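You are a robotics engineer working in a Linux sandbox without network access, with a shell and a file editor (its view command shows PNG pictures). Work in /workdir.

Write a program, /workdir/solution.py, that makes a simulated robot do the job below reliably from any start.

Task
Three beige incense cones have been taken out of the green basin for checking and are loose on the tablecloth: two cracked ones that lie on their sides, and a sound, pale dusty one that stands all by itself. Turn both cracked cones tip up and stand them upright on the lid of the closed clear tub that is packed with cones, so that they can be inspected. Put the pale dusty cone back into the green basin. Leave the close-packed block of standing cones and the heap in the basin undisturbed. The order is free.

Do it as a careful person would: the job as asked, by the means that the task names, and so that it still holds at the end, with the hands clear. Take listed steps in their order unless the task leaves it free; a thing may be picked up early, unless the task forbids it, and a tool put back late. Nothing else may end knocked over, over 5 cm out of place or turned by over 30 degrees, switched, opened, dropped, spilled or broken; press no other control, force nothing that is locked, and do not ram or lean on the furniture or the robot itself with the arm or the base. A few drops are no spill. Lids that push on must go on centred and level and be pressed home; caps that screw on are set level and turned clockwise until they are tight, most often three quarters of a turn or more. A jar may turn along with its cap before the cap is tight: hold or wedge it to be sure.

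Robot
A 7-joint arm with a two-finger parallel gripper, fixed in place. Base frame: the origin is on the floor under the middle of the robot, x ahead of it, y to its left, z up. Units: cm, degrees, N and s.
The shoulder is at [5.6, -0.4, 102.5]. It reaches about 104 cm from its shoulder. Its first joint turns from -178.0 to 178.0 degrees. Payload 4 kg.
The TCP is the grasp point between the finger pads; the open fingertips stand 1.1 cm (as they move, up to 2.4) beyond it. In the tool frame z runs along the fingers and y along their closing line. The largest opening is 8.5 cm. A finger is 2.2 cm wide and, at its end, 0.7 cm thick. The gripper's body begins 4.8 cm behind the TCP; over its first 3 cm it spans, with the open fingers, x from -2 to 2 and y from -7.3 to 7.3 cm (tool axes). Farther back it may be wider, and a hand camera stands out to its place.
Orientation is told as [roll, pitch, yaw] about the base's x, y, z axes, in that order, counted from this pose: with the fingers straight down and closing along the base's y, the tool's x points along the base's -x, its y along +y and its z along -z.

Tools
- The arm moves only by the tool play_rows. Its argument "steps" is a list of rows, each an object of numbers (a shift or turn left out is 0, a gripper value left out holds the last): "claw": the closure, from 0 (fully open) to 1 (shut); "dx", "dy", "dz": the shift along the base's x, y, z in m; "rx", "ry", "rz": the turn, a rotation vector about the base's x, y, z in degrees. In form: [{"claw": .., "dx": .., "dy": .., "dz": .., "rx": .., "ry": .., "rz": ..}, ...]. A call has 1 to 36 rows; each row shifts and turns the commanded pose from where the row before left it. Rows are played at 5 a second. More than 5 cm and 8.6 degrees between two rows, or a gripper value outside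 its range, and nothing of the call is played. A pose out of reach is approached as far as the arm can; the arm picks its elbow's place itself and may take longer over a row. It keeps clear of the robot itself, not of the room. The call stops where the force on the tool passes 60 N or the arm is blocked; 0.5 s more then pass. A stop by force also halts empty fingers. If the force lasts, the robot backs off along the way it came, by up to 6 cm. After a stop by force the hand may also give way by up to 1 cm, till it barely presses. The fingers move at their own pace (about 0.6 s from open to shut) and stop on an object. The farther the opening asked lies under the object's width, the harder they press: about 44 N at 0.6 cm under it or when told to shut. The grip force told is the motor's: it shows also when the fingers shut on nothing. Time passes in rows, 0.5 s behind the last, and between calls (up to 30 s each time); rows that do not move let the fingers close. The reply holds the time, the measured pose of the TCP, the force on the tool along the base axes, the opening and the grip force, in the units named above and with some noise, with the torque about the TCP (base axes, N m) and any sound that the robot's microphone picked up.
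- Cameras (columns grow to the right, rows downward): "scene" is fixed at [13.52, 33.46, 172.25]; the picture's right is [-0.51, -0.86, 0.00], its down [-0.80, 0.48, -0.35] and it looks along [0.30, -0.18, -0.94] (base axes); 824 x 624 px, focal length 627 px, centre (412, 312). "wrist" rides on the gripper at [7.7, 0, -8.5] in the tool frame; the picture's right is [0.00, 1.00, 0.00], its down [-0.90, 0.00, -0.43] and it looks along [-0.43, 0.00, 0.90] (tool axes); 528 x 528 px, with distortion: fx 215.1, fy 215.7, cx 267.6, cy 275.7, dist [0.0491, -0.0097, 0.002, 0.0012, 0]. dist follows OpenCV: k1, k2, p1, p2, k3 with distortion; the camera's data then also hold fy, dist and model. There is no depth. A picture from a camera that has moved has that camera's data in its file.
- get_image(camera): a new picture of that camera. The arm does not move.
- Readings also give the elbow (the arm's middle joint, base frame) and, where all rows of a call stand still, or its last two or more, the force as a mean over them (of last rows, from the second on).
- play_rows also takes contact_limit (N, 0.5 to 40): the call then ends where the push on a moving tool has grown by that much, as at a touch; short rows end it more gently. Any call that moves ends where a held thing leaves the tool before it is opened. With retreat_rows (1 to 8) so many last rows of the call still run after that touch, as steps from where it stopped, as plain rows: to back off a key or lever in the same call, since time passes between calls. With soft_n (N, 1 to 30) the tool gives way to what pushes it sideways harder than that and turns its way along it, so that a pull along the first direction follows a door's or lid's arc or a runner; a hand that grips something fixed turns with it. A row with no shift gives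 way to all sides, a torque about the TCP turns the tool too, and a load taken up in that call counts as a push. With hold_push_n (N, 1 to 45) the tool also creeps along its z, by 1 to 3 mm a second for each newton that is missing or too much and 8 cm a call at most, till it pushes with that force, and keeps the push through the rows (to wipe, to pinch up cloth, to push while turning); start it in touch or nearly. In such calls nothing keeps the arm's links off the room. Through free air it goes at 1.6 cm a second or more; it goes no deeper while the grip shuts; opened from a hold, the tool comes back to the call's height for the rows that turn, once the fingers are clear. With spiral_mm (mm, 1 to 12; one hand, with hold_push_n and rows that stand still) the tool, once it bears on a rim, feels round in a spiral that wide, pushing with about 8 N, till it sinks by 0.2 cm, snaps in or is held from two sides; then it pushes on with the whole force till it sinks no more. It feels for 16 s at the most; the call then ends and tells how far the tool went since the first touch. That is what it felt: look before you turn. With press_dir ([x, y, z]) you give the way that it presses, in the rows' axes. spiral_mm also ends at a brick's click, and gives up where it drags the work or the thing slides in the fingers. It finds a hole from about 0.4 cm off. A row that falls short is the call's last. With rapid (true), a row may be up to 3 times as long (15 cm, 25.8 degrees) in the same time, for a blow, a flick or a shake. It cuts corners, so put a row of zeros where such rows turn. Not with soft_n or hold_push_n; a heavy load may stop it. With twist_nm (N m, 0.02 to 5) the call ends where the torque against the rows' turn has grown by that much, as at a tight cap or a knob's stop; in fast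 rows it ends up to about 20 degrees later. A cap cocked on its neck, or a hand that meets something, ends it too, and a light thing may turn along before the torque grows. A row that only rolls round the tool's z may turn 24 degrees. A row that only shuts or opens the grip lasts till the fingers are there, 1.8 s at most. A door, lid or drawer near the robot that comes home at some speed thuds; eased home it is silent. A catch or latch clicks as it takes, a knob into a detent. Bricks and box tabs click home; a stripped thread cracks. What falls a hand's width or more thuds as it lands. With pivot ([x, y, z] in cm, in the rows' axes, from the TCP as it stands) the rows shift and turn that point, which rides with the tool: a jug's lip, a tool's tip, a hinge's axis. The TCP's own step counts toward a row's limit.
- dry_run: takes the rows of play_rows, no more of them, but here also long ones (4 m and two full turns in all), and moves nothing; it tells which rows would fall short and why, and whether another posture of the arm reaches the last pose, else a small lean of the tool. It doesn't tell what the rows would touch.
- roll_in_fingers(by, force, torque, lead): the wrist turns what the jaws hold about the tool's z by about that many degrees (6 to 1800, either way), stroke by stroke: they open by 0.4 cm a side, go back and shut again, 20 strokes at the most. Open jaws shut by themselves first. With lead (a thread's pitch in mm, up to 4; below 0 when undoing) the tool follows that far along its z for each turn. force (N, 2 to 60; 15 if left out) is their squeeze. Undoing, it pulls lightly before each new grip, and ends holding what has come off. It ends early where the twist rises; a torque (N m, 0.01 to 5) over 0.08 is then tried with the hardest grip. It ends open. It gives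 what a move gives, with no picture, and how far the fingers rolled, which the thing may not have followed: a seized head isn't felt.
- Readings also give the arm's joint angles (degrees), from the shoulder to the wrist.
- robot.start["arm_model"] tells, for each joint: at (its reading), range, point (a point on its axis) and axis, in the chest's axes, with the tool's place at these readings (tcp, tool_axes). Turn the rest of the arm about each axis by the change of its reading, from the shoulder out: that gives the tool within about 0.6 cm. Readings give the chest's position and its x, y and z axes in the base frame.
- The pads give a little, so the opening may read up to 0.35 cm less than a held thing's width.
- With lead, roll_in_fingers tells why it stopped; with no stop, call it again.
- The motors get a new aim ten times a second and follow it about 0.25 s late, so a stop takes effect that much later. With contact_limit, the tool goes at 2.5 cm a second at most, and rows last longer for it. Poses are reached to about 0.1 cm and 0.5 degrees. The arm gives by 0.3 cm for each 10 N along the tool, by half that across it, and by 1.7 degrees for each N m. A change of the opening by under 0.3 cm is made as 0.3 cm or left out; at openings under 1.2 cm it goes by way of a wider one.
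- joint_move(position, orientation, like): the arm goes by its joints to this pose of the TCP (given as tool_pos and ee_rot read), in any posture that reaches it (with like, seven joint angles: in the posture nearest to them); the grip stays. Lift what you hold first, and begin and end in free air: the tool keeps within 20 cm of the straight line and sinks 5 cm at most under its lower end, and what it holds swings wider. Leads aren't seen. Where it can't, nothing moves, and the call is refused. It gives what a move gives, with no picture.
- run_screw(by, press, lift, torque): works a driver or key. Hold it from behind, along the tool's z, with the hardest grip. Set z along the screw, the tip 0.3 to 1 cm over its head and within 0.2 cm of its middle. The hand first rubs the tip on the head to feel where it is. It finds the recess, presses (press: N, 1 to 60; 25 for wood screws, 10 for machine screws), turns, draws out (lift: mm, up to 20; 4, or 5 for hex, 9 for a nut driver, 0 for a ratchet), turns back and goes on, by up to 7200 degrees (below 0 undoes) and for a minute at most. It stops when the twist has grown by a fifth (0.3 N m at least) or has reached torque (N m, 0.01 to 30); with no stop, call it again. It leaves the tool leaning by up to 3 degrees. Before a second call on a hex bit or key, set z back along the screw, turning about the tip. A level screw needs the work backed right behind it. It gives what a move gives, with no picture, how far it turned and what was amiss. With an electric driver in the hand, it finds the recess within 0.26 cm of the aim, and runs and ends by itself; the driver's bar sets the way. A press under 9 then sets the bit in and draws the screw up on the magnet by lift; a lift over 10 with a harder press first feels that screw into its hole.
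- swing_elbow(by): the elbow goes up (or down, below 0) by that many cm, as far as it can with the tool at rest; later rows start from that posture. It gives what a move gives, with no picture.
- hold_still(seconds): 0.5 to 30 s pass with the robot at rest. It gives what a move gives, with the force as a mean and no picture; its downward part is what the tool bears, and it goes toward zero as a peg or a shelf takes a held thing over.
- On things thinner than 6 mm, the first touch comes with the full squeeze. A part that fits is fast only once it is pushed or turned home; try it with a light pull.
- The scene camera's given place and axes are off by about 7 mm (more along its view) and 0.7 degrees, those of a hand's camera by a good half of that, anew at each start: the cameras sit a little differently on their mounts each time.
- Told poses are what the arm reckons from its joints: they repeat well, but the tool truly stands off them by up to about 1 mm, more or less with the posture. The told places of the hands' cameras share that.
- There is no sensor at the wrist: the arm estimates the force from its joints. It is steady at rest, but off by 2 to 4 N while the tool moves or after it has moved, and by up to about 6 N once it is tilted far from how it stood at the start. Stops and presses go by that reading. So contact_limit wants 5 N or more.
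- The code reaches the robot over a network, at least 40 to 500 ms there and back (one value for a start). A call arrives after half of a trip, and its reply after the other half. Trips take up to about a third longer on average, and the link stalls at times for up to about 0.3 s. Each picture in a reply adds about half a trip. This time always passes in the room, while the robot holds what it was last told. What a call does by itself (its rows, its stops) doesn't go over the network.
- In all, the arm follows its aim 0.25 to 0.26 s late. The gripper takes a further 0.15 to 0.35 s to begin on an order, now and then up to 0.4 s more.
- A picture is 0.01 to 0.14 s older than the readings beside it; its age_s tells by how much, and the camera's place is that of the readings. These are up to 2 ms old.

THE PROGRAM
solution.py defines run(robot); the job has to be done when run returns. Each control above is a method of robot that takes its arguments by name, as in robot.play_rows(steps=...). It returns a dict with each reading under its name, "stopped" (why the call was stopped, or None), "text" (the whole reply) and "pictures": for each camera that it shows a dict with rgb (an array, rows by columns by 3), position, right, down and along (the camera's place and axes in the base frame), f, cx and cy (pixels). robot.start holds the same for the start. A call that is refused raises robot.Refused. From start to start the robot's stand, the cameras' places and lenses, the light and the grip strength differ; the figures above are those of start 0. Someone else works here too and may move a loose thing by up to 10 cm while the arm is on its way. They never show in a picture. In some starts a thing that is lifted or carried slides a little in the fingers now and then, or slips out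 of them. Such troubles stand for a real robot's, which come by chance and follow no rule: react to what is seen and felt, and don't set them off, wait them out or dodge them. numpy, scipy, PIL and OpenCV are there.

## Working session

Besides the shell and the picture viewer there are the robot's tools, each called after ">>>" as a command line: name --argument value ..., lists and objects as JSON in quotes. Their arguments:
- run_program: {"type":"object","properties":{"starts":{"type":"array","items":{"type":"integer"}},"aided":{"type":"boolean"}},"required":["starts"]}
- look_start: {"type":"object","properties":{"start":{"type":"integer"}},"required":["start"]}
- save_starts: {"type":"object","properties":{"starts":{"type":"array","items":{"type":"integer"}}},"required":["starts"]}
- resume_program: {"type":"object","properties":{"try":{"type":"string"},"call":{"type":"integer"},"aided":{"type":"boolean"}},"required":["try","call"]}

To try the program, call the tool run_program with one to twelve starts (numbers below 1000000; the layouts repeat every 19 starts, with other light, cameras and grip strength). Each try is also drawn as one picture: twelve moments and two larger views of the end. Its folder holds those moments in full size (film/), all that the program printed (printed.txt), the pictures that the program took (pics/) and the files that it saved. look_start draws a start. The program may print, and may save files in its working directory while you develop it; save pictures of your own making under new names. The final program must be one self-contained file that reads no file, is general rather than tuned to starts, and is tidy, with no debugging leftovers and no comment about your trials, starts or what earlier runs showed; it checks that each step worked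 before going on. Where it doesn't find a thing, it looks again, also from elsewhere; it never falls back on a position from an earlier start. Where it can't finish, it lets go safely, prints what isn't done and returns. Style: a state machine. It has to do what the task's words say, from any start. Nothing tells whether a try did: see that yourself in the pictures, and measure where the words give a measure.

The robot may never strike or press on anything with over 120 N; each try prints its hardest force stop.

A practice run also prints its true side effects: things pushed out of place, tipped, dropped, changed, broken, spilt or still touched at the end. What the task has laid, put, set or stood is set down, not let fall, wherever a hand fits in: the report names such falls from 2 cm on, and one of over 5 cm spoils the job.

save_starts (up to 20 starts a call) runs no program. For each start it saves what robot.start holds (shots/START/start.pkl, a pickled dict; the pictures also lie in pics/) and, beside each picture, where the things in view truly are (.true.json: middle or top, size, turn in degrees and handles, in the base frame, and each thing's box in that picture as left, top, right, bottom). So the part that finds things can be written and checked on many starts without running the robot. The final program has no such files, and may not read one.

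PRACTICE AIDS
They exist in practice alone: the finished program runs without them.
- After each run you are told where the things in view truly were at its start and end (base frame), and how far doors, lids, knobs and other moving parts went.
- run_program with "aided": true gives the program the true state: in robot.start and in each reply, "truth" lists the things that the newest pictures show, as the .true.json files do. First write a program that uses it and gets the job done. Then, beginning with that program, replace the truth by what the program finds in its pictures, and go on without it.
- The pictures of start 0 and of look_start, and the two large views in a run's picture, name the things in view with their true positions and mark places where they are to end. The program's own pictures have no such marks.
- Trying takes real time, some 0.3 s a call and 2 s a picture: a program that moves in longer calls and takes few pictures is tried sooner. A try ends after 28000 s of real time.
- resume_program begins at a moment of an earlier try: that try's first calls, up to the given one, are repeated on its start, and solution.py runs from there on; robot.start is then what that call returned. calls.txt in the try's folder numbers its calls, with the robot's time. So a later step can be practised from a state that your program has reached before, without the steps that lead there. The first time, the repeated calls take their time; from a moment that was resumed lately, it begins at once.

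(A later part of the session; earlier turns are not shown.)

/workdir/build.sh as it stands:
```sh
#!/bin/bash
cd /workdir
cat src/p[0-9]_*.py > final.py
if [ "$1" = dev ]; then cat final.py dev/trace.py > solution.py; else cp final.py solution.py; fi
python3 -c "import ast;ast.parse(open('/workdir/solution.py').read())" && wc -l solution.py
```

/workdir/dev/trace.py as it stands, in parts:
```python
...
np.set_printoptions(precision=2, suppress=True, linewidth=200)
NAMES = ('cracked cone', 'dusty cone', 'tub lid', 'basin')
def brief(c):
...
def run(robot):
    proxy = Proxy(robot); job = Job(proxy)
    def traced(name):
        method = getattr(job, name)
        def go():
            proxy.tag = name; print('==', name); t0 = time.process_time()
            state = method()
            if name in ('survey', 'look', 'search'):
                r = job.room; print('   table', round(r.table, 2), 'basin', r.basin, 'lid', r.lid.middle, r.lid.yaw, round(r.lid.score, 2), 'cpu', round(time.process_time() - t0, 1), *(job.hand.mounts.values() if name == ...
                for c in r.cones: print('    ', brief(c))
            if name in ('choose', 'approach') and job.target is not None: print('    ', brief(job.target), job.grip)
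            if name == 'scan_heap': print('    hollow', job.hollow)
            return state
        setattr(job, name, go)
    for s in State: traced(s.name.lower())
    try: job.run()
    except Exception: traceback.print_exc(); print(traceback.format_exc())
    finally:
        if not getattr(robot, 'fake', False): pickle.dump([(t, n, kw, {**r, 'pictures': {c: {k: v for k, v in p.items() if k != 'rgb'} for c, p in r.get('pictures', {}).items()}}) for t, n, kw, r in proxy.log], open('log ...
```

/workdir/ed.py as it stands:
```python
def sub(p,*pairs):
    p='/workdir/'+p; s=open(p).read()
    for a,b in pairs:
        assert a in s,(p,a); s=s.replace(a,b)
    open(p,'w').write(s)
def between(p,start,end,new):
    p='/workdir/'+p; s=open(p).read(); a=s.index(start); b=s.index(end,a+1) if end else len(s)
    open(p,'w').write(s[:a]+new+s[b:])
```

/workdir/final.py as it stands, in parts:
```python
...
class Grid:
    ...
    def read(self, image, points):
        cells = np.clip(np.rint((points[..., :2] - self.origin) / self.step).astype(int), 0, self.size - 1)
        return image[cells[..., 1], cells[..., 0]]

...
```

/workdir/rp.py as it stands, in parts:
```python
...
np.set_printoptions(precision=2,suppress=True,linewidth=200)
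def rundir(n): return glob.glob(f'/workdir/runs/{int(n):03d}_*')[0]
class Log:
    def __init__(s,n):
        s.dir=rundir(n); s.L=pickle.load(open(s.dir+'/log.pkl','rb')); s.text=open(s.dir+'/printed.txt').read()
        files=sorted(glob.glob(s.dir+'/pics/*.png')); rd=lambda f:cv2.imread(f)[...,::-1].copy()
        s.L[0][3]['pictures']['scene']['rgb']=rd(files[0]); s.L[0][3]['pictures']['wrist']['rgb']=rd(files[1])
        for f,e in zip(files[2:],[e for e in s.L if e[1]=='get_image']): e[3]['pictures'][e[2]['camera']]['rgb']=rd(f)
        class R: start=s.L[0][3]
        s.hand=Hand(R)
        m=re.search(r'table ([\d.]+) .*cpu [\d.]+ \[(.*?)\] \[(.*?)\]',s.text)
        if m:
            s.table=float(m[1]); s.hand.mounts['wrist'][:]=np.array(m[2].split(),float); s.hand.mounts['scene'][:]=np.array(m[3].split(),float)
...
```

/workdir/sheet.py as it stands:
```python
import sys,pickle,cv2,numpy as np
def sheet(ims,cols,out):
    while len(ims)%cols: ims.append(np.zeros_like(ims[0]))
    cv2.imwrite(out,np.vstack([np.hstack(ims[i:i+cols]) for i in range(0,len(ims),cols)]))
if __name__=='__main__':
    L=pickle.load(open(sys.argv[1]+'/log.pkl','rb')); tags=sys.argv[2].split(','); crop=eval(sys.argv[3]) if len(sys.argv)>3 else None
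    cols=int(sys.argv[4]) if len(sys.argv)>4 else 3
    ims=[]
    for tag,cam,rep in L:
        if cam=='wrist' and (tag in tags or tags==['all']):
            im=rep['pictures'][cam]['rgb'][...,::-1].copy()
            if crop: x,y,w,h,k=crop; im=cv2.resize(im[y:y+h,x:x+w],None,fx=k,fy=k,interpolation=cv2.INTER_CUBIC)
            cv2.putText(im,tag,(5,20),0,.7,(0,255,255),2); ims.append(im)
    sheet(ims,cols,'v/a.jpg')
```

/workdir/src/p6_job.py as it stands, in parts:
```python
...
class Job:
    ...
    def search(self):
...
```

>>> run_program --starts '[1,2,3,4,5,8]' --aided true

```text
start 1: the program ran to its end; ended at 151 s after 107 calls; force stops 0; side effects: none; picture: runs/008_start1/film.png
truly, at the start (base frame, cm): cracked cone middle [55.9, 20.3, 76.6], turned -44.0 degrees; tub lid middle [63.6, 9.9, 81.7], turned -45.0 degrees; cracked cone middle [56.0, 27.5, 76.6], turned -71.0 degrees; dusty cone middle [45.2, 24.1, 78.1], turned -45.0 degrees; basin middle [33.8, 42.5, 80.6], turned -45.0 degrees; incense cone middle [32.2, 33.1, 78.8], turned 109.0 degrees; broken cone middle [33.5, 32.6, 78.5], turned 35.0 degrees; incense cone middle [37.1, 33.0, 79.0], turned -105.0 degrees; broken cone middle [34.4, 31.3, 78.3], turned 89.0 degrees; broken cone middle [31.9, 36.4, 79.0], turned 26.0 degrees; broken cone middle [33.0, 34.3, 78.5], turned -149.0 degrees; incense cone middle [34.7, 32.6, 78.2], turned -149.0 degrees; incense cone middle [29.5, 36.2, 79.2], turned -112.0 degrees; broken cone middle [31.8, 35.4, 78.5], turned 130.0 degrees; incense cone middle [32.7, 31.7, 77.9], turned 59.0 degrees; incense cone middle [36.6, 36.0, 78.5], turned -154.0 degrees
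truly, at the end (base frame, cm): cracked cone middle [64.9, 7.2, 83.9], turned -27.0 degrees; tub lid middle [63.6, 10.0, 81.7], turned -45.0 degrees; cracked cone middle [60.5, 9.4, 83.9], turned -137.0 degrees; dusty cone middle [38.3, 38.0, 80.9], turned -45.0 degrees; basin middle [33.8, 42.5, 80.6], turned -45.0 degrees; incense cone middle [37.1, 33.0, 79.0], turned -105.0 degrees; incense cone middle [38.8, 34.2, 77.8], turned -174.0 degrees; incense cone middle [41.3, 36.3, 78.8], turned -106.0 degrees; incense cone middle [42.5, 38.2, 78.6], turned 59.0 degrees; broken cone middle [34.4, 31.3, 78.3], turned 89.0 degrees; incense cone middle [37.3, 33.5, 77.3], turned 144.0 degrees; incense cone middle [36.6, 36.0, 78.5], turned -154.0 degrees; incense cone middle [39.6, 36.0, 77.5], turned 18.0 degrees; incense cone middle [34.7, 32.6, 78.2], turned -149.0 degrees; broken cone middle [33.5, 32.6, 78.5], turned 35.0 degrees; incense cone middle [43.6, 39.1, 78.2], turned 96.0 degrees
0] 
  93 play 19 133.1 [59.85, 8.18, 85.6] [1.5, 86.1, -116.5] F [1.8, 0.8, 1.5] gap 1.48 [-65, 97, -68, 102, -23, 26, 130] 
== stand
  94 pic wrist c[64.9, 7.2, 83.9]t0 t[63.7, 9.9, 81.7]t0 c[60.7, 9.9, 85.3]t9 d[38.3, 38.0, 80.9]t12 b[33.8, 42.5, 80.6]t0
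   held was [-1.79  0.    1.92] [ 1.   -0.    0.07] now [-2.12 -0.07  2.16] [1.   0.01 0.07] mis=0.03 world [60.87 10.21 85.16] lean 8.1
  95 play 1 134.0 [59.88, 8.15, 85.35] [1.1, 85.9, -116.7] F [2.1, 0.4, 2.3] gap 1.48 [-65, 97, -67, 102, -23, 27, 130] 
  96 play 14 136.9 [59.84, 8.06, 84.33] [1.5, 86.3, -116.4] F [0.7, -0.1, 4.0] gap 1.48 [-65, 98, -67, 101, -22, 27, 130] stopped in row 11: the force on the tool changed by as much as was ask
  97 play 1 138.1 [59.84, 8.06, 84.33] [-2.0, 85.8, -119.8] F [0.4, -0.1, 2.5] gap 2.96 [-65, 98, -67, 101, -22, 27, 130] 
  98 play 5 139.6 [57.72, 4.12, 85.41] [-2.0, 85.8, -119.9] F [2.0, 0.6, -0.1] gap 2.96 [-70, 95, -65, 102, -21, 32, 128] 
  99 play 4 141.1 [57.68, 4.16, 93.51] [0.0, 85.9, -117.8] F [2.4, -0.7, -0.5] gap 2.96 [-71, 86, -71, 106, -24, 31, 122] 
== look
  100 play 12 144.3 [53.92, 20.57, 99.88] [0.5, -0.2, -118.0] F [0.0, -0.2, 0.1] gap 2.96 [12, 32, -20, 73, 11, 76, 30] 
  101 play 1 145.7 [53.9, 20.52, 99.81] [0.0, 0.0, -117.9] F [-0.2, 0.4, 0.4] gap 8.53 [12, 33, -20, 73, 11, 76, 31] 
  102 play 4 147.1 [59.46, 14.48, 95.74] [-0.1, -13.8, -107.2] F [-0.6, 0.4, 0.8] gap 8.53 [14, 45, -17, 59, 22, 88, 44] 
  103 pic wrist c[64.9, 7.2, 83.9]t0 t[63.6, 10.0, 81.7]t0 c[60.5, 9.4, 83.9]t0 d[38.3, 38.0, 80.9]t12 b[33.8, 42.5, 80.6]t0
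  104 play 5 148.8 [49.79, 10.38, 91.63] [0.6, 16.0, -128.8] F [0.6, 1.0, -0.4] gap 8.53 [-13, 23, -25, 110, -1, 37, 43] 
  105 pic wrist c[64.9, 7.2, 83.9]t0 t[63.6, 10.0, 81.7]t0 c[60.5, 9.4, 83.9]t0 d[38.3, 38.0, 80.9]t12 b[33.8, 42.5, 80.6]t0
  106 play 5 150.5 [47.35, 23.86, 95.32] [0.1, -8.1, -144.6] F [0.6, 0.0, -0.6] gap 8.53 [26, 33, -7, 79, 4, 76, 2] 
  107 pic wrist c[64.9, 7.2, 83.9]t0 t[63.6, 10.0, 81.7]t0 c[60.5, 9.4, 83.9]t0 d[38.3, 38.0, 80.9]t12 b[33.8, 42.5, 80.6]t0
   table 75.91 basin [33.96 42.07 75.91] lid [63.58 10.11 82.01] 45.0 0.65 cpu 1.7
     c[60.63  9.37 83.86] az=None R=0.92 L=3.71 mis=0.01 y=0.062
     c[64.96  7.19 83.91] az=None R=1.00 L=3.80 mis=0.02 y=0.063
== choose
     c[55.89 27.35 76.47] az=-133 R=0.87 L=3.68 mis=0.02 y=0.054 Grip(azimuth=-133.11578543909488, tilt=5, gap=3.8, serves=True)
== finish
Done: both cracked cones stand on the lid, and the dusty one is in the basin.

start 2: the program ran to its end; ended at 165 s after 107 calls; force stops 0; side effects: none; picture: runs/008_start2/film.png
truly, at the start (base frame, cm): cracked cone middle [59.4, 16.8, 76.6], turned -44.0 degrees; tub lid middle [67.2, 6.4, 81.7], turned -45.0 degrees; cracked cone middle [59.6, 23.9, 76.6], turned -71.0 degrees; dusty cone middle [48.8, 20.5, 78.1], turned -45.0 degrees; basin middle [37.4, 38.9, 80.6], turned -45.0 degrees; incense cone middle [40.6, 29.4, 79.0], turned -105.0 degrees; incense cone middle [46.0, 34.6, 78.6], turned 59.0 degrees; incense cone middle [44.9, 32.8, 78.8], turned -106.0 degrees; incense cone middle [43.6, 31.0, 77.7], turned 141.0 degrees; incense cone middle [42.3, 30.7, 77.8], turned -174.0 degrees; incense cone middle [40.2, 32.5, 78.5], turned -154.0 degrees; incense cone middle [45.3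, 31.9, 77.4], turned -22.0 degrees; incense cone middle [43.1, 32.4, 77.5], turned 18.0 degrees; broken cone middle [37.9, 27.7, 78.3], turned 89.0 degrees; incense cone middle [47.2, 35.6, 78.2], turned 97.0 degrees; incense cone middle [47.2, 37.4, 79.0], turned 68.0 degrees
truly, at the end (base frame, cm): cracked cone middle [68.2, 3.8, 83.9], turned -33.0 degrees; tub lid middle [67.2, 6.4, 81.7], turned -45.0 degrees; cracked cone middle [64.0, 6.2, 83.9], turned -138.0 degrees; dusty cone middle [40.2, 34.2, 80.9], turned -33.0 degrees; basin middle [37.4, 38.9, 80.6], turned -45.0 degrees; incense cone middle [40.6, 29.4, 79.0], turned -105.0 degrees; incense cone middle [43.6, 31.0, 77.7], turned 141.0 degrees; incense cone middle [42.3, 30.7, 77.8], turned -174.0 degrees; incense cone middle [44.9, 32.8, 78.8], turned -106.0 degrees; incense cone middle [46.0, 34.6, 78.6], turned 59.0 degrees; incense cone middle [45.3, 31.9, 77.4], turned -22.0 degrees; broken cone middle [37.9, 27.7, 78.3], turned 89.0 degrees; incense cone middle [40.8, 30.0, 77.3], turned 144.0 degrees; incense cone middle [40.2, 32.5, 78.5], turned -154.0 degrees; incense cone middle [43.1, 32.4, 77.5], turned 18.0 degrees; incense cone middle [47.2, 34.8, 77.4], turned -7.0 degrees
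2] [0.0, 86.3, -121.9] F [-0.5, 3.1, -1.5] gap 1.48 [-62, 89, -59, 98, -46, 34, 146] 
  93 play 1 144.4 [63.36, 5.05, 85.78] [-0.4, 85.7, -122.3] F [-0.8, 3.3, -2.7] gap 1.48 [-62, 89, -58, 98, -46, 34, 146] 
== stand
  94 pic wrist c[68.2, 3.8, 83.9]t0 t[67.2, 6.4, 81.7]t0 c[64.4, 6.8, 85.4]t10 b[37.4, 38.9, 80.6]t0
   held was [-1.84 -0.    1.81] [ 1.   -0.    0.08] now [-2.12 -0.01  2.02] [1.   0.03 0.03] mis=0.12 world [64.49  6.78 85.36] lean 6.6
  95 play 1 145.6 [63.19, 4.84, 85.53] [-0.4, 86.3, -122.3] F [-0.5, 2.8, -2.3] gap 1.48 [-62, 89, -58, 98, -46, 34, 146] 
  96 play 14 148.4 [63.21, 4.86, 84.37] [-0.7, 85.8, -122.5] F [0.4, 1.4, 0.4] gap 1.48 [-62, 90, -58, 97, -45, 34, 147] stopped in row 11: the force on the tool changed by as much as was ask
  97 play 1 149.7 [63.21, 4.87, 84.36] [-0.8, 85.8, -122.7] F [0.2, 1.5, -0.7] gap 2.99 [-62, 90, -58, 97, -45, 34, 147] 
  98 play 5 151.3 [60.86, 1.07, 85.48] [-0.2, 85.8, -122.1] F [2.0, 3.7, -0.8] gap 2.99 [-66, 87, -55, 98, -43, 39, 144] 
  99 play 4 152.8 [60.87, 0.98, 93.53] [-0.8, 85.6, -122.7] F [1.4, 1.8, -1.1] gap 2.99 [-68, 78, -60, 102, -46, 39, 138] 
== look
  100 play 12 156.6 [57.43, 17.1, 99.84] [0.1, 0.3, -121.6] F [0.6, 1.0, 1.1] gap 2.99 [18, 34, -1, 69, 0, 77, 40] 
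  101 play 1 159.0 [57.42, 17.11, 99.99] [0.1, 0.2, -121.5] F [-0.2, 2.1, 0.6] gap 8.53 [18, 34, -1, 68, 0, 78, 40] 
  102 play 4 160.5 [62.76, 10.9, 95.86] [0.0, -14.1, -112.0] F [0.2, 0.1, -0.2] gap 8.53 [17, 48, 1, 51, 10, 90, 51] 
  103 pic wrist c[68.2, 3.8, 83.9]t0 t[67.2, 6.4, 81.7]t0 c[64.0, 6.2, 83.9]t0 b[37.4, 38.9, 80.6]t0
  104 play 5 162.4 [52.59, 7.59, 91.62] [-0.2, 16.3, -133.1] F [0.3, 1.2, 0.2] gap 8.53 [-4, 23, -7, 106, -14, 40, 54] 
  105 pic wrist c[68.2, 3.8, 83.9]t0 t[67.2, 6.4, 81.7]t0 c[64.0, 6.2, 83.9]t0 b[37.4, 38.9, 80.6]t0
  106 play 5 164.4 [50.74, 20.59, 95.46] [0.2, -8.1, -149.8] F [0.2, 0.4, 0.9] gap 8.53 [33, 35, 14, 76, -7, 78, 11] 
  107 pic wrist c[68.2, 3.8, 83.9]t0 t[67.2, 6.4, 81.7]t0 c[64.0, 6.2, 83.9]t0 d[40.2, 34.2, 80.9]t4 b[37.4, 38.9, 80.6]t0
   table 76.02 basin [37.52 38.63 76.02] lid [67.1   6.51 82.12] 45.0 0.62 cpu 1.8
     c[68.32  3.7  83.99] az=None R=1.02 L=3.74 mis=0.01 y=0.069
     c[64.07  6.13 84.  ] az=None R=0.93 L=3.77 mis=0.01 y=0.067
== choose
     c[59.51 23.77 76.6 ] az=-133 R=0.90 L=3.73 mis=0.04 y=0.055 Grip(azimuth=-132.87351364584197, tilt=5, gap=3.8, serves=True)
== finish
Done: both cracked cones stand on the lid, and the dusty one is in the basin.

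start 3: the program ran to its end; ended at 190 s after 108 calls; force stops 0; side effects: none; picture: runs/008_start3/film.png
truly, at the start (base frame, cm): cracked cone middle [52.4, 16.8, 76.6], turned -44.0 degrees; tub lid middle [60.1, 6.4, 81.7], turned -45.0 degrees; cracked cone middle [52.5, 23.9, 76.6], turned -71.0 degrees; dusty cone middle [41.7, 20.5, 78.1], turned -45.0 degrees; basin middle [30.3, 38.9, 80.6], turned -45.0 degrees; incense cone middle [58.7, 3.6, 78.3], turned 40.0 degrees; incense cone middle [57.4, 5.0, 78.3], turned 0.0 degrees; incense cone middle [60.1, 2.3, 78.3], turned 80.0 degrees; incense cone middle [56.0, 6.4, 78.3], turned -40.0 degrees; packed tub middle [60.1, 6.4, 78.9], turned -45.0 degrees; incense cone middle [60.1, 5.0, 78.3], turned -160.0 degrees; incense cone middle [58.7, 6.4, 78.3], turned 160.0 degrees; incense cone middle [61.5, 3.6, 78.3], turned -120.0 degrees; incense cone middle [57.4, 7.8, 78.3], turned 120.0 degrees; incense cone middle [61.5, 6.4, 78.3], turned 0.0 degrees; incense cone middle [60.1, 7.8, 78.3], turned -40.0 degrees
truly, at the end (base frame, cm): cracked cone middle [60.9, 3.7, 83.9], turned -32.0 degrees; tub lid middle [60.1, 6.4, 81.7], turned -45.0 degrees; cracked cone middle [56.8, 6.3, 83.9], turned -139.0 degrees; dusty cone middle [34.6, 34.4, 80.9], turned -48.0 degrees; basin middle [30.3, 38.9, 80.6], turned -45.0 degrees; incense cone middle [33.6, 29.4, 79.0], turned -105.0 degrees; incense cone middle [36.5, 31.0, 77.7], turned 141.0 degrees; incense cone middle [35.3, 30.7, 77.8], turned -174.0 degrees; incense cone middle [37.8, 32.8, 78.8], turned -106.0 degrees; incense cone middle [38.9, 34.7, 78.6], turned 59.0 degrees; incense cone middle [38.2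, 31.9, 77.4], turned -22.0 degrees; broken cone middle [30.8, 27.7, 78.3], turned 89.0 degrees; incense cone middle [33.7, 30.0, 77.3], turned 144.0 degrees; incense cone middle [33.1, 32.5, 78.5], turned -154.0 degrees; incense cone middle [36.0, 32.4, 77.5], turned 18.0 degrees; incense cone middle [40.1, 34.8, 77.4], turned -7.0 degrees
 -0.5, -0.4] gap 1.48 [-76, 108, -78, 109, 20, 24, 92] 
== stand
  94 pic wrist c[60.9, 3.7, 83.9]t0 t[60.1, 6.4, 81.7]t0 c[57.1, 6.8, 85.4]t9 b[30.3, 38.9, 80.6]t0
   held was [-1.79 -0.    1.83] [ 1.   -0.    0.08] now [-1.83 -0.12  2.02] [ 1.    0.01 -0.  ] mis=0.02 world [57.    6.84 85.61] lean 4.1
  95 play 2 167.0 [56.0, 4.92, 85.15] [-1.3, 85.9, -122.2] F [0.0, 1.7, -1.7] gap 1.48 [-77, 109, -78, 108, 21, 24, 93] 
  96 play 14 169.7 [55.97, 4.87, 84.33] [-0.7, 85.9, -121.6] F [-3.0, -0.4, -0.8] gap 1.48 [-77, 110, -78, 108, 21, 25, 94] stopped in row 9: the force on the tool changed by as much as was aske
  97 play 1 171.1 [55.97, 4.87, 84.33] [-0.7, 85.9, -121.6] F [-3.4, -0.4, -2.1] gap 3.0 [-77, 110, -78, 108, 21, 25, 94] 
  98 play 5 172.9 [53.65, 1.03, 85.47] [-0.6, 85.9, -121.5] F [0.0, 0.7, -2.7] gap 3.0 [-83, 108, -78, 108, 20, 31, 93] 
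  99 play 4 174.5 [53.63, 1.04, 93.46] [-0.2, 85.8, -121.0] F [-1.1, -1.0, -4.2] gap 3.0 [-82, 99, -84, 112, 16, 29, 87] 
== look
  100 play 12 178.4 [50.24, 17.09, 99.95] [0.1, 0.0, -120.9] F [0.7, -1.0, 0.8] gap 3.0 [-6, 32, -45, 82, 23, 75, 19] 
  101 play 1 180.9 [50.23, 17.08, 100.0] [0.1, -0.1, -120.4] F [-0.4, -1.3, 0.1] gap 8.52 [-6, 32, -45, 82, 23, 76, 19] 
  102 join 0 183.8 [50.16, 17.13, 99.99] [-0.3, 0.0, -104.1] F [0.1, 0.0, -0.6] gap 8.52 [20, 25, -1, 83, 0, 72, 55] 
  103 play 4 185.4 [55.62, 11.02, 95.85] [0.1, -14.0, -109.2] F [-0.9, -0.4, -0.1] gap 8.52 [21, 37, 4, 72, 9, 80, 51] 
  104 pic wrist c[60.9, 3.7, 83.9]t0 t[60.1, 6.4, 81.7]t0 c[56.8, 6.3, 83.9]t0 b[30.3, 38.9, 80.6]t0
  105 play 5 187.6 [45.71, 7.27, 91.61] [0.3, 15.9, -131.1] F [-0.3, 1.0, 0.6] gap 8.52 [0, 16, -2, 118, -18, 37, 61] 
  106 pic wrist c[60.9, 3.7, 83.9]t0 t[60.1, 6.4, 81.7]t0 c[56.8, 6.3, 83.9]t0 d[34.6, 34.4, 80.9]t9 b[30.3, 38.9, 80.6]t0
  107 play 5 189.8 [43.76, 20.55, 95.47] [-0.1, -7.7, -145.7] F [-1.3, -1.4, 1.6] gap 8.52 [40, 27, 17, 90, -7, 72, 12] 
  108 pic wrist c[60.9, 3.7, 83.9]t0 t[60.1, 6.4, 81.7]t0 c[56.8, 6.3, 83.9]t0 d[34.6, 34.4, 80.9]t9 b[30.3, 38.9, 80.6]t0
   table 76.01 basin [30.47 38.67 76.01] lid [59.76  6.66 82.11] 45.0 0.53 cpu 1.7
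     c[56.72  6.36 83.94] az=None R=0.92 L=3.66 mis=0.01 y=0.058
     c[60.76  3.71 83.93] az=None R=1.01 L=3.64 mis=0.01 y=0.061
== choose
     c[52.35 23.75 76.59] az=-133 R=0.91 L=3.70 mis=0.04 y=0.053 Grip(azimuth=-133.42476363946736, tilt=5, gap=3.8, serves=True)
== finish
Done: both cracked cones stand on the lid, and the dusty one is in the basin.

start 4: the program ran to its end; ended at 177 s after 108 calls; force stops 0; side effects: none; picture: runs/008_start4/film.png
truly, at the start (base frame, cm): cracked cone middle [55.9, 13.2, 76.6], turned -44.0 degrees; tub lid middle [63.6, 2.8, 81.7], turned -45.0 degrees; cracked cone middle [56.0, 20.4, 76.6], turned -71.0 degrees; dusty cone middle [45.3, 17.0, 78.1], turned -45.0 degrees; basin middle [33.9, 35.4, 80.6], turned -45.0 degrees; incense cone middle [59.5, 2.8, 78.3], turned -40.0 degrees
truly, at the end (base frame, cm): cracked cone middle [64.3, -0.2, 83.9], turned -35.0 degrees; tub lid middle [63.6, 2.8, 81.7], turned -45.0 degrees; cracked cone middle [60.5, 2.9, 83.9], turned -144.0 degrees; dusty cone middle [38.7, 29.8, 80.0], turned -59.0 degrees; basin middle [33.9, 35.4, 80.6], turned -45.0 degrees; incense cone middle [37.1, 25.9, 79.0], turned -105.0 degrees; incense cone middle [40.1, 27.5, 77.7], turned 141.0 degrees; incense cone middle [38.8, 27.2, 77.8], turned -174.0 degrees; incense cone middle [41.3, 29.3, 78.8], turned -106.0 degrees; incense cone middle [42.5, 31.1, 78.6], turned 59.0 degrees; incense cone middle [41.8, 28.4, 77.4], turned -22.0 degrees; broken cone middle [34.4, 24.2, 78.3], turned 89.0 degrees; incense cone middle [37.3, 26.4, 77.3], turned 144.0 degrees; incense cone middle [36.6, 28.9, 78.5], turned -154.0 degrees; incense cone middle [39.6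, 28.9, 77.5], turned 18.0 degrees; incense cone middle [43.7, 31.3, 77.4], turned -7.0 degrees
.87] [-2.1, 85.9, -126.8] F [1.0, 0.5, -0.5] gap 1.56 [-76, 109, -81, 104, 21, 25, 91] 
== stand
  94 pic wrist c[64.3, -0.2, 83.9]t0 t[63.6, 2.8, 81.7]t0 c[60.9, 3.4, 85.7]t9 b[33.9, 35.4, 80.6]t0
   held was [-1.81  0.    1.74] [1.   0.   0.09] now [-1.79  0.07  1.86] [ 1.   -0.   -0.02] mis=0.03 world [60.85  3.29 85.83] lean 3.2
  95 play 2 155.9 [59.6, 1.61, 85.1] [1.1, 86.3, -124.2] F [1.1, 0.3, 0.2] gap 1.56 [-76, 110, -81, 104, 22, 25, 92] 
  96 play 14 158.7 [59.59, 1.61, 84.17] [6.5, 86.1, -118.7] F [0.5, -0.2, 1.0] gap 1.56 [-76, 111, -80, 103, 22, 26, 92] stopped in row 11: the force on the tool changed by as much as was ask
  97 play 1 159.9 [59.59, 1.62, 84.18] [3.0, 85.6, -122.2] F [0.3, 0.3, -0.2] gap 3.08 [-76, 110, -80, 103, 22, 25, 92] 
  98 play 5 161.6 [57.05, -2.09, 85.36] [-2.7, 85.8, -127.9] F [0.7, 0.0, -0.5] gap 3.08 [-82, 109, -80, 103, 21, 31, 92] 
  99 play 4 163.2 [57.03, -2.05, 93.32] [2.9, 85.6, -122.2] F [2.0, 1.2, -0.8] gap 3.08 [-81, 100, -85, 108, 17, 28, 85] 
== look
  100 play 12 166.4 [53.77, 13.6, 100.08] [0.0, 0.4, -125.0] F [1.2, -1.4, 0.9] gap 3.08 [-10, 34, -44, 78, 24, 77, 20] 
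  101 play 1 168.1 [53.8, 13.6, 100.05] [0.1, 0.3, -125.1] F [1.3, -1.8, 0.8] gap 8.48 [-10, 34, -44, 78, 24, 77, 20] 
  102 join 0 170.8 [53.81, 13.55, 100.04] [0.0, 0.1, -109.3] F [0.0, 0.0, 0.9] gap 8.48 [15, 28, -1, 79, 0, 74, 55] 
  103 play 4 172.5 [59.06, 7.48, 95.91] [0.0, -14.1, -114.2] F [2.1, -0.9, 1.7] gap 8.48 [16, 41, 4, 64, 8, 83, 51] 
  104 pic wrist c[64.3, -0.2, 83.9]t0 t[63.6, 2.8, 81.7]t0 c[60.5, 2.9, 83.9]t0 b[33.9, 35.4, 80.6]t0
  105 play 5 174.6 [48.61, 4.39, 91.7] [-0.2, 16.1, -135.9] F [-0.3, -0.1, 0.4] gap 8.48 [-5, 18, -3, 114, -18, 38, 60] 
  106 pic wrist c[64.3, -0.2, 83.9]t0 t[63.6, 2.8, 81.7]t0 c[60.5, 2.9, 83.9]t0 b[33.9, 35.4, 80.6]t0
  107 play 5 176.5 [47.06, 17.31, 95.5] [0.5, -8.3, -151.8] F [1.2, 0.0, 1.0] gap 8.48 [35, 29, 18, 86, -7, 74, 12] 
  108 pic wrist c[64.3, -0.2, 83.9]t0 t[63.6, 2.8, 81.7]t0 c[60.5, 2.9, 83.9]t0 d[38.7, 29.8, 80.0]t49 b[33.9, 35.4, 80.6]t0
   table 76.06 basin [33.94 35.11 76.06] lid [63.43  2.96 82.16] 45.0 0.53 cpu 1.7
     c[64.33 -0.3  84.05] az=None R=1.01 L=3.77 mis=0.01 y=0.063
     c[60.58  2.78 84.03] az=None R=0.93 L=3.74 mis=0.02 y=0.061
== choose
     c[55.93 20.33 76.66] az=-133 R=0.94 L=3.77 mis=0.04 y=0.057 Grip(azimuth=-133.33076172918703, tilt=5, gap=3.8, serves=True)
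== finish
Done: both cracked cones stand on the lid, and the dusty one is in the basin.

start 5: the program ran to its end; ended at 152 s after 108 calls; force stops 0; side effects: none; picture: runs/008_start5/film.png
truly, at the start (base frame, cm): cracked cone middle [55.9, 20.3, 76.6], turned -44.0 degrees; tub lid middle [63.6, 9.9, 81.7], turned -45.0 degrees; cracked cone middle [56.0, 27.5, 76.6], turned -71.0 degrees; dusty cone middle [45.2, 24.1, 78.1], turned -45.0 degrees; basin middle [33.8, 42.5, 80.6], turned -45.0 degrees; incense cone middle [37.1, 33.0, 79.0], turned -105.0 degrees; incense cone middle [59.5, 9.9, 78.3], turned -40.0 degrees; broken cone middle [34.4, 31.3, 78.3], turned 89.0 degrees; incense cone middle [60.9, 11.3, 78.3], turned 120.0 degrees; incense cone middle [60.9, 8.6, 78.3], turned 0.0 degrees; broken cone middle [33.5, 32.6, 78.5], turned 35.0 degrees; incense cone middle [62.3, 12.7, 78.3], turned -80.0 degrees; incense cone middle [40.1, 34.6, 77.7], turned 141.0 degrees; incense cone middle [38.8, 34.2, 77.8], turned -174.0 degrees; incense cone middle [34.7, 32.6, 78.2], turned -149.0 degrees; packed tub middle [63.6, 9.9, 78.9], turned -45.0 degrees
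truly, at the end (base frame, cm): cracked cone middle [64.7, 7.2, 83.9], turned -27.0 degrees; tub lid middle [63.6, 10.0, 81.7], turned -45.0 degrees; cracked cone middle [60.7, 9.5, 83.9], turned -135.0 degrees; dusty cone middle [36.5, 37.9, 79.2], turned -94.0 degrees; basin middle [33.8, 42.5, 80.6], turned -45.0 degrees; incense cone middle [37.1, 33.0, 79.0], turned -105.0 degrees; incense cone middle [40.1, 34.6, 77.7], turned 141.0 degrees; incense cone middle [38.8, 34.2, 77.8], turned -174.0 degrees; incense cone middle [41.3, 36.3, 78.8], turned -106.0 degrees; incense cone middle [42.5, 38.2, 78.6], turned 59.0 degrees; incense cone middle [41.7, 35.4, 77.4], turned -22.0 degrees; broken cone middle [34.4, 31.3, 78.3], turned 89.0 degrees; incense cone middle [37.3, 33.5, 77.3], turned 144.0 degrees; incense cone middle [36.6, 36.0, 78.5], turned -154.0 degrees; incense cone middle [39.6, 35.9, 77.5], turned 12.0 degrees; incense cone middle [43.7, 38.4, 77.4], turned -7.0 degrees
4 play 1 133.4 [59.9, 8.65, 85.87] [-0.9, 86.0, -118.5] F [-0.2, -2.9, 5.0] gap 1.4 [-65, 97, -68, 102, -22, 26, 129] 
== stand
  95 pic wrist c[64.7, 7.1, 83.9]t0 t[63.6, 9.9, 81.7]t0 c[60.7, 10.4, 85.3]t9 d[36.5, 37.9, 79.2]t84 b[33.8, 42.5, 80.6]t0
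   held was [-1.81 -0.    1.74] [1.   0.   0.08] now [-2.06 -0.32  1.92] [ 1.    0.07 -0.04] mis=0.09 world [60.57 10.36 85.56] lean 4.1
  96 play 2 134.8 [60.1, 8.21, 85.36] [3.4, 85.9, -114.5] F [-1.0, -2.7, 5.2] gap 1.4 [-65, 97, -68, 102, -22, 26, 129] 
  97 play 14 137.2 [60.03, 8.16, 84.55] [-2.2, 86.3, -120.0] F [-2.1, -5.6, 5.7] gap 1.4 [-65, 98, -67, 101, -22, 27, 130] stopped in row 9: the force on the tool changed by as much as was aske
  98 play 1 138.3 [60.03, 8.17, 84.56] [-2.6, 85.8, -120.5] F [-1.3, -3.9, 2.7] gap 2.92 [-65, 98, -67, 101, -22, 27, 129] 
  99 play 5 139.9 [57.95, 4.24, 85.66] [3.7, 85.7, -114.3] F [-0.1, -2.9, 3.0] gap 2.92 [-70, 95, -66, 102, -20, 32, 128] 
  100 play 4 141.2 [57.95, 4.23, 93.75] [-3.3, 85.7, -121.2] F [0.3, -5.2, 3.7] gap 2.92 [-71, 86, -71, 106, -24, 31, 121] 
== look
  101 play 12 145.0 [53.78, 20.65, 99.88] [0.2, 0.4, -117.9] F [1.3, 0.8, -0.1] gap 2.92 [12, 32, -20, 74, 11, 76, 31] 
  102 play 1 147.3 [53.78, 20.64, 99.86] [0.2, 0.4, -117.9] F [1.4, 0.7, -0.1] gap 8.53 [12, 32, -20, 74, 11, 76, 31] 
  103 play 4 148.7 [59.34, 14.63, 95.95] [-0.5, -14.2, -107.1] F [-1.8, 1.2, 1.3] gap 8.53 [14, 45, -16, 58, 21, 89, 44] 
  104 pic wrist c[64.7, 7.2, 83.9]t0 t[63.6, 10.0, 81.7]t0 c[60.7, 9.5, 83.9]t0 d[36.5, 37.9, 79.2]t84 b[33.8, 42.5, 80.6]t0
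  105 play 5 150.3 [49.84, 10.46, 91.75] [0.6, 16.2, -128.4] F [-0.6, -0.4, 0.1] gap 8.53 [-13, 23, -25, 110, -2, 37, 44] 
  106 pic wrist c[64.7, 7.2, 83.9]t0 t[63.6, 10.0, 81.7]t0 c[60.7, 9.5, 83.9]t0 d[36.5, 37.9, 79.2]t84 b[33.8, 42.5, 80.6]t0
  107 play 5 152.1 [47.25, 23.99, 95.29] [-0.1, -8.4, -144.5] F [1.2, 2.2, -0.3] gap 8.53 [26, 34, -8, 78, 5, 77, 1] 
  108 pic wrist c[64.7, 7.2, 83.9]t0 t[63.6, 10.0, 81.7]t0 c[60.7, 9.5, 83.9]t0 d[36.5, 37.9, 79.2]t84 b[33.8, 42.5, 80.6]t0
   table 76.03 basin [33.94 42.17 76.03] lid [63.37 10.26 82.13] 45.0 0.57 cpu 1.8
     c[60.7   9.54 83.97] az=None R=0.93 L=3.68 mis=0.01 y=0.071
     c[64.66  7.22 84.01] az=None R=1.00 L=3.76 mis=0.02 y=0.069
== choose
     c[55.77 27.31 76.62] az=-133 R=0.92 L=3.76 mis=0.04 y=0.059 Grip(azimuth=-132.56499304113018, tilt=5, gap=3.8, serves=True)
== finish
Done: both cracked cones stand on the lid, and the dusty one is in the basin.

start 8: the program ran to its end; ended at 189 s after 109 calls; force stops 0; side effects: none; picture: runs/008_start8/film.png
truly, at the start (base frame, cm): cracked cone middle [55.9, 13.2, 76.6], turned -44.0 degrees; tub lid middle [63.6, 2.8, 81.7], turned -45.0 degrees; cracked cone middle [56.0, 20.4, 76.6], turned -71.0 degrees; dusty cone middle [45.3, 17.0, 78.1], turned -45.0 degrees; basin middle [33.9, 35.4, 80.6], turned -45.0 degrees; incense cone middle [59.5, 2.8, 78.3], turned -40.0 degrees; incense cone middle [60.9, 4.2, 78.3], turned 120.0 degrees; incense cone middle [62.3, 5.6, 78.3], turned -80.0 degrees; incense cone middle [37.1, 25.9, 79.0], turned -105.0 degrees; incense cone middle [63.6, 6.9, 78.3], turned 80.0 degrees; packed tub middle [63.6, 2.8, 78.9], turned -45.0 degrees; incense cone middle [60.9, 1.5, 78.3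], turned 0.0 degrees; incense cone middle [40.1, 27.5, 77.7], turned 141.0 degrees; incense cone middle [62.3, 2.8, 78.3], turned 160.0 degrees; incense cone middle [63.6, 4.2, 78.3], turned -40.0 degrees; incense cone middle [41.3, 29.3, 78.8], turned -106.0 degrees
truly, at the end (base frame, cm): tub lid middle [63.6, 2.9, 81.7], turned -45.0 degrees; cracked cone middle [60.6, 3.2, 83.9], turned -143.0 degrees; dusty cone middle [37.5, 30.2, 80.8], turned -46.0 degrees; basin middle [33.9, 35.4, 80.6], turned -45.0 degrees; incense cone middle [37.1, 25.9, 79.0], turned -105.0 degrees; incense cone middle [40.1, 27.5, 77.7], turned 141.0 degrees; incense cone middle [38.8, 27.2, 77.8], turned -174.0 degrees; incense cone middle [41.3, 29.3, 78.8], turned -106.0 degrees; incense cone middle [42.5, 31.1, 78.6], turned 59.0 degrees; incense cone middle [41.8, 28.4, 77.4], turned -22.0 degrees; broken cone middle [34.4, 24.2, 78.3], turned 89.0 degrees; incense cone middle [37.3, 26.4, 77.3], turned 144.0 degrees; incense cone middle [36.6, 28.9, 78.5], turned -154.0 degrees; incense cone middle [39.6, 28.9, 77.5], turned 18.0 degrees; incense cone middle [43.7, 31.3, 77.4], turned -7.0 degrees; incense cone middle [34.7, 25.5, 78.2], turned -149.0 degrees
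truly, parts that move: scale tare button slides from 0 (shut) to 2 (open) mm: -0 at the start, -0 to -0 on the way, -0 at the end
.48 [-75, 105, -77, 104, 8, 23, 102] 
== stand
  95 pic wrist c[64.4, 0.3, 83.9]t0 t[63.6, 2.8, 81.7]t0 c[60.9, 3.6, 85.5]t9 d[37.5, 30.2, 80.8]t14 b[33.9, 35.4, 80.6]t0
   held was [-1.87  0.    1.61] [ 1.   -0.    0.08] now [-2.04 -0.1   1.91] [1.   0.02 0.03] mis=0.12 world [60.84  3.59 85.59] lean 5.7
  96 play 1 165.8 [59.69, 1.77, 85.58] [-0.2, 85.8, -124.7] F [1.1, -3.0, -0.2] gap 1.48 [-75, 105, -77, 103, 8, 24, 102] 
  97 play 14 168.8 [59.7, 1.8, 84.37] [2.1, 86.2, -122.7] F [0.8, -3.2, 0.5] gap 1.48 [-75, 107, -76, 103, 9, 25, 104] stopped in row 11: the force on the tool changed by as much as was ask
  98 play 1 170.2 [59.71, 1.8, 84.37] [-1.6, 86.0, -126.4] F [0.9, -3.0, -0.5] gap 2.97 [-75, 107, -76, 103, 9, 25, 103] 
  99 play 5 172.1 [57.13, -1.94, 85.49] [-1.8, 86.0, -126.7] F [0.2, -1.6, -0.2] gap 2.97 [-81, 105, -76, 103, 9, 30, 102] 
  100 play 4 173.8 [57.14, -1.87, 93.52] [-1.3, 85.9, -126.1] F [1.4, -1.8, 0.9] gap 2.97 [-81, 96, -81, 107, 5, 28, 96] 
== look
  101 play 12 177.3 [53.79, 13.62, 100.15] [0.2, -0.1, -124.7] F [0.4, -0.2, 0.1] gap 2.97 [-6, 32, -37, 78, 20, 76, 24] 
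  102 play 1 179.2 [53.78, 13.6, 100.1] [0.1, 0.0, -124.7] F [0.0, 0.0, 0.3] gap 8.51 [-6, 32, -37, 78, 20, 76, 24] 
  103 join 0 181.8 [53.78, 13.6, 100.17] [0.0, -0.1, -109.2] F [0.7, 0.1, -0.1] gap 8.51 [15, 28, -1, 78, 1, 74, 55] 
  104 play 4 183.5 [59.12, 7.53, 95.96] [-0.2, -14.0, -114.1] F [-0.3, 0.5, 0.2] gap 8.51 [16, 41, 4, 64, 8, 84, 52] 
  105 pic wrist c[64.4, 0.3, 83.9]t0 t[63.6, 2.9, 81.7]t0 c[60.6, 3.2, 83.9]t0 d[37.5, 30.2, 80.8]t14 b[33.9, 35.4, 80.6]t0
  106 play 5 185.7 [48.67, 4.46, 91.85] [0.3, 16.2, -136.0] F [-0.7, 0.6, 1.5] gap 8.51 [-4, 18, -3, 114, -18, 38, 59] 
  107 pic wrist c[64.4, 0.3, 83.9]t0 t[63.6, 2.9, 81.7]t0 c[60.6, 3.2, 83.9]t0 d[37.5, 30.2, 80.8]t14 b[33.9, 35.4, 80.6]t0
  108 play 5 188.1 [47.02, 17.33, 95.49] [0.1, -8.2, -151.1] F [-0.7, 0.0, 0.0] gap 8.51 [33, 29, 15, 86, -6, 74, 12] 
  109 pic wrist t[63.6, 2.9, 81.7]t0 c[60.6, 3.2, 83.9]t0 d[37.5, 30.2, 80.8]t14 b[33.9, 35.4, 80.6]t0
   table 76.17 basin [33.98 35.04 76.17] lid [63.48  3.16 82.27] 45.0 0.53 cpu 2.0
     c[60.61  3.19 84.08] az=None R=0.92 L=3.63 mis=0.01 y=0.065
     c[64.41  0.39 84.09] az=None R=1.03 L=3.64 mis=0.01 y=0.067
== choose
     c[55.84 20.2  76.75] az=-133 R=0.89 L=3.72 mis=0.04 y=0.055 Grip(azimuth=-133.1171499336222, tilt=5, gap=3.8, serves=True)
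== finish
Done: both cracked cones stand on the lid, and the dusty one is in the basin.
```

```bash
cd /workdir && python3 - <<'EOF'
from ed import *
s=open('dev/trace.py').read()
s=s.replace("NAMES = (","import builtins\n_lines = []\ndef print(*a):\n    t = ' '.join(str(x) for x in a); _lines.append(t)\n    if t[:1] not in ' =': builtins.print(t)\nNAMES = (")
s=s.replace("    finally:\n","    finally:\n        open('trace.txt', 'w').write('\\n'.join(_lines))\n")
open('dev/trace.py','w').write(s)
sub('rp.py',("s.text=open(s.dir+'/printed.txt').read()","s.text=open((glob.glob(s.dir+'/trace.txt')+[s.dir+'/printed.txt'])[0]).read()"),
 ("def rundir(n): return glob.glob(f'/workdir/runs/{int(n):03d}_*')[0]","def rundir(n): return sorted(glob.glob(f'/workdir/runs/*_start{n}') or glob.glob(f'/workdir/runs/{n}*'))[-1]"))
EOF
cat > summ.py <<'EOF'
import sys,glob,re,os
for d in sorted(sum((glob.glob(f'/workdir/runs/{a}*') for a in sys.argv[1:]),[])):
    f=d+'/trace.txt' if os.path.exists(d+'/trace.txt') else d+'/printed.txt'
    T=open(f).read().split('\n')
    st=[l[3:] for l in T if l.startswith('== ')]
    nominal='find survey choose scan_heap choose approach grasp put_back look choose approach grasp turn_up stand look choose approach grasp turn_up stand look choose finish'
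    print(os.path.basename(d),'nominal' if ' '.join(st)==nominal else ' '.join(st))
    gaps=[];tag=''
    for l in T:
        if l.startswith('== '): tag=l[3:]
        m=re.search(r'gap ([\d.]+) \[',l)
        if m and tag in('grasp','put_back','turn_up','stand','lay_aside') and float(m[1])<2.4:
            if tag=='grasp' and (not gaps or gaps[-1][0]!='grasp'): gaps.append(['grasp',m[1]])
            if abs(float(m[1])-float(gaps[-1][1]))>.07: gaps.append([tag,m[1]])
            elif tag!='grasp' and gaps[-1][0]=='grasp': gaps[-1][0]='g'
        if l and l[0] not in ' =' and not l.startswith('Done'): print('    >',l[:200])
    print('    table',re.search(r'table ([\d.]+)','\n'.join(T))[1],'gaps',' '.join(a[0]+b for a,b in gaps),'| held',[(m[1],m[2]) for m in re.finditer(r'mis=([\d.]+) world.*lean ([\d.]+)','\n'.join(T))],'| max mis',max(re.findall(r'mis=([\d.]+) y','\n'.join(T)),default=None))
EOF
python3 summ.py 008; ./build.sh dev
```

```text
008_start1 nominal
    table 75.91 gaps g1.36 g1.72 g1.52 | held [('0.03', '3.4'), ('0.03', '8.1')] | max mis 0.05
008_start2 nominal
    table 76.02 gaps g1.33 p1.25 g1.77 g1.57 t1.48 | held [('0.11', '4.7'), ('0.12', '6.6')] | max mis 0.06
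008_start3 nominal
    table 76.01 gaps g1.36 g1.68 g1.48 | held [('0.02', '1.8'), ('0.02', '4.1')] | max mis 0.07
008_start4 nominal
    table 76.06 gaps g1.32 g1.8 g1.56 | held [('0.03', '2.2'), ('0.03', '3.2')] | max mis 0.06
008_start5 nominal
    table 76.03 gaps g1.32 g1.67 g1.49 t1.4 | held [('0.06', '3.2'), ('0.09', '4.1')] | max mis 0.07
008_start8 find find survey choose scan_heap choose approach grasp put_back look choose approach grasp turn_up stand look choose approach grasp turn_up stand look choose finish
    table 76.17 gaps g1.29 g1.65 g1.48 | held [('0.07', '3.1'), ('0.12', '5.7')] | max mis 0.06
1346 solution.py
```

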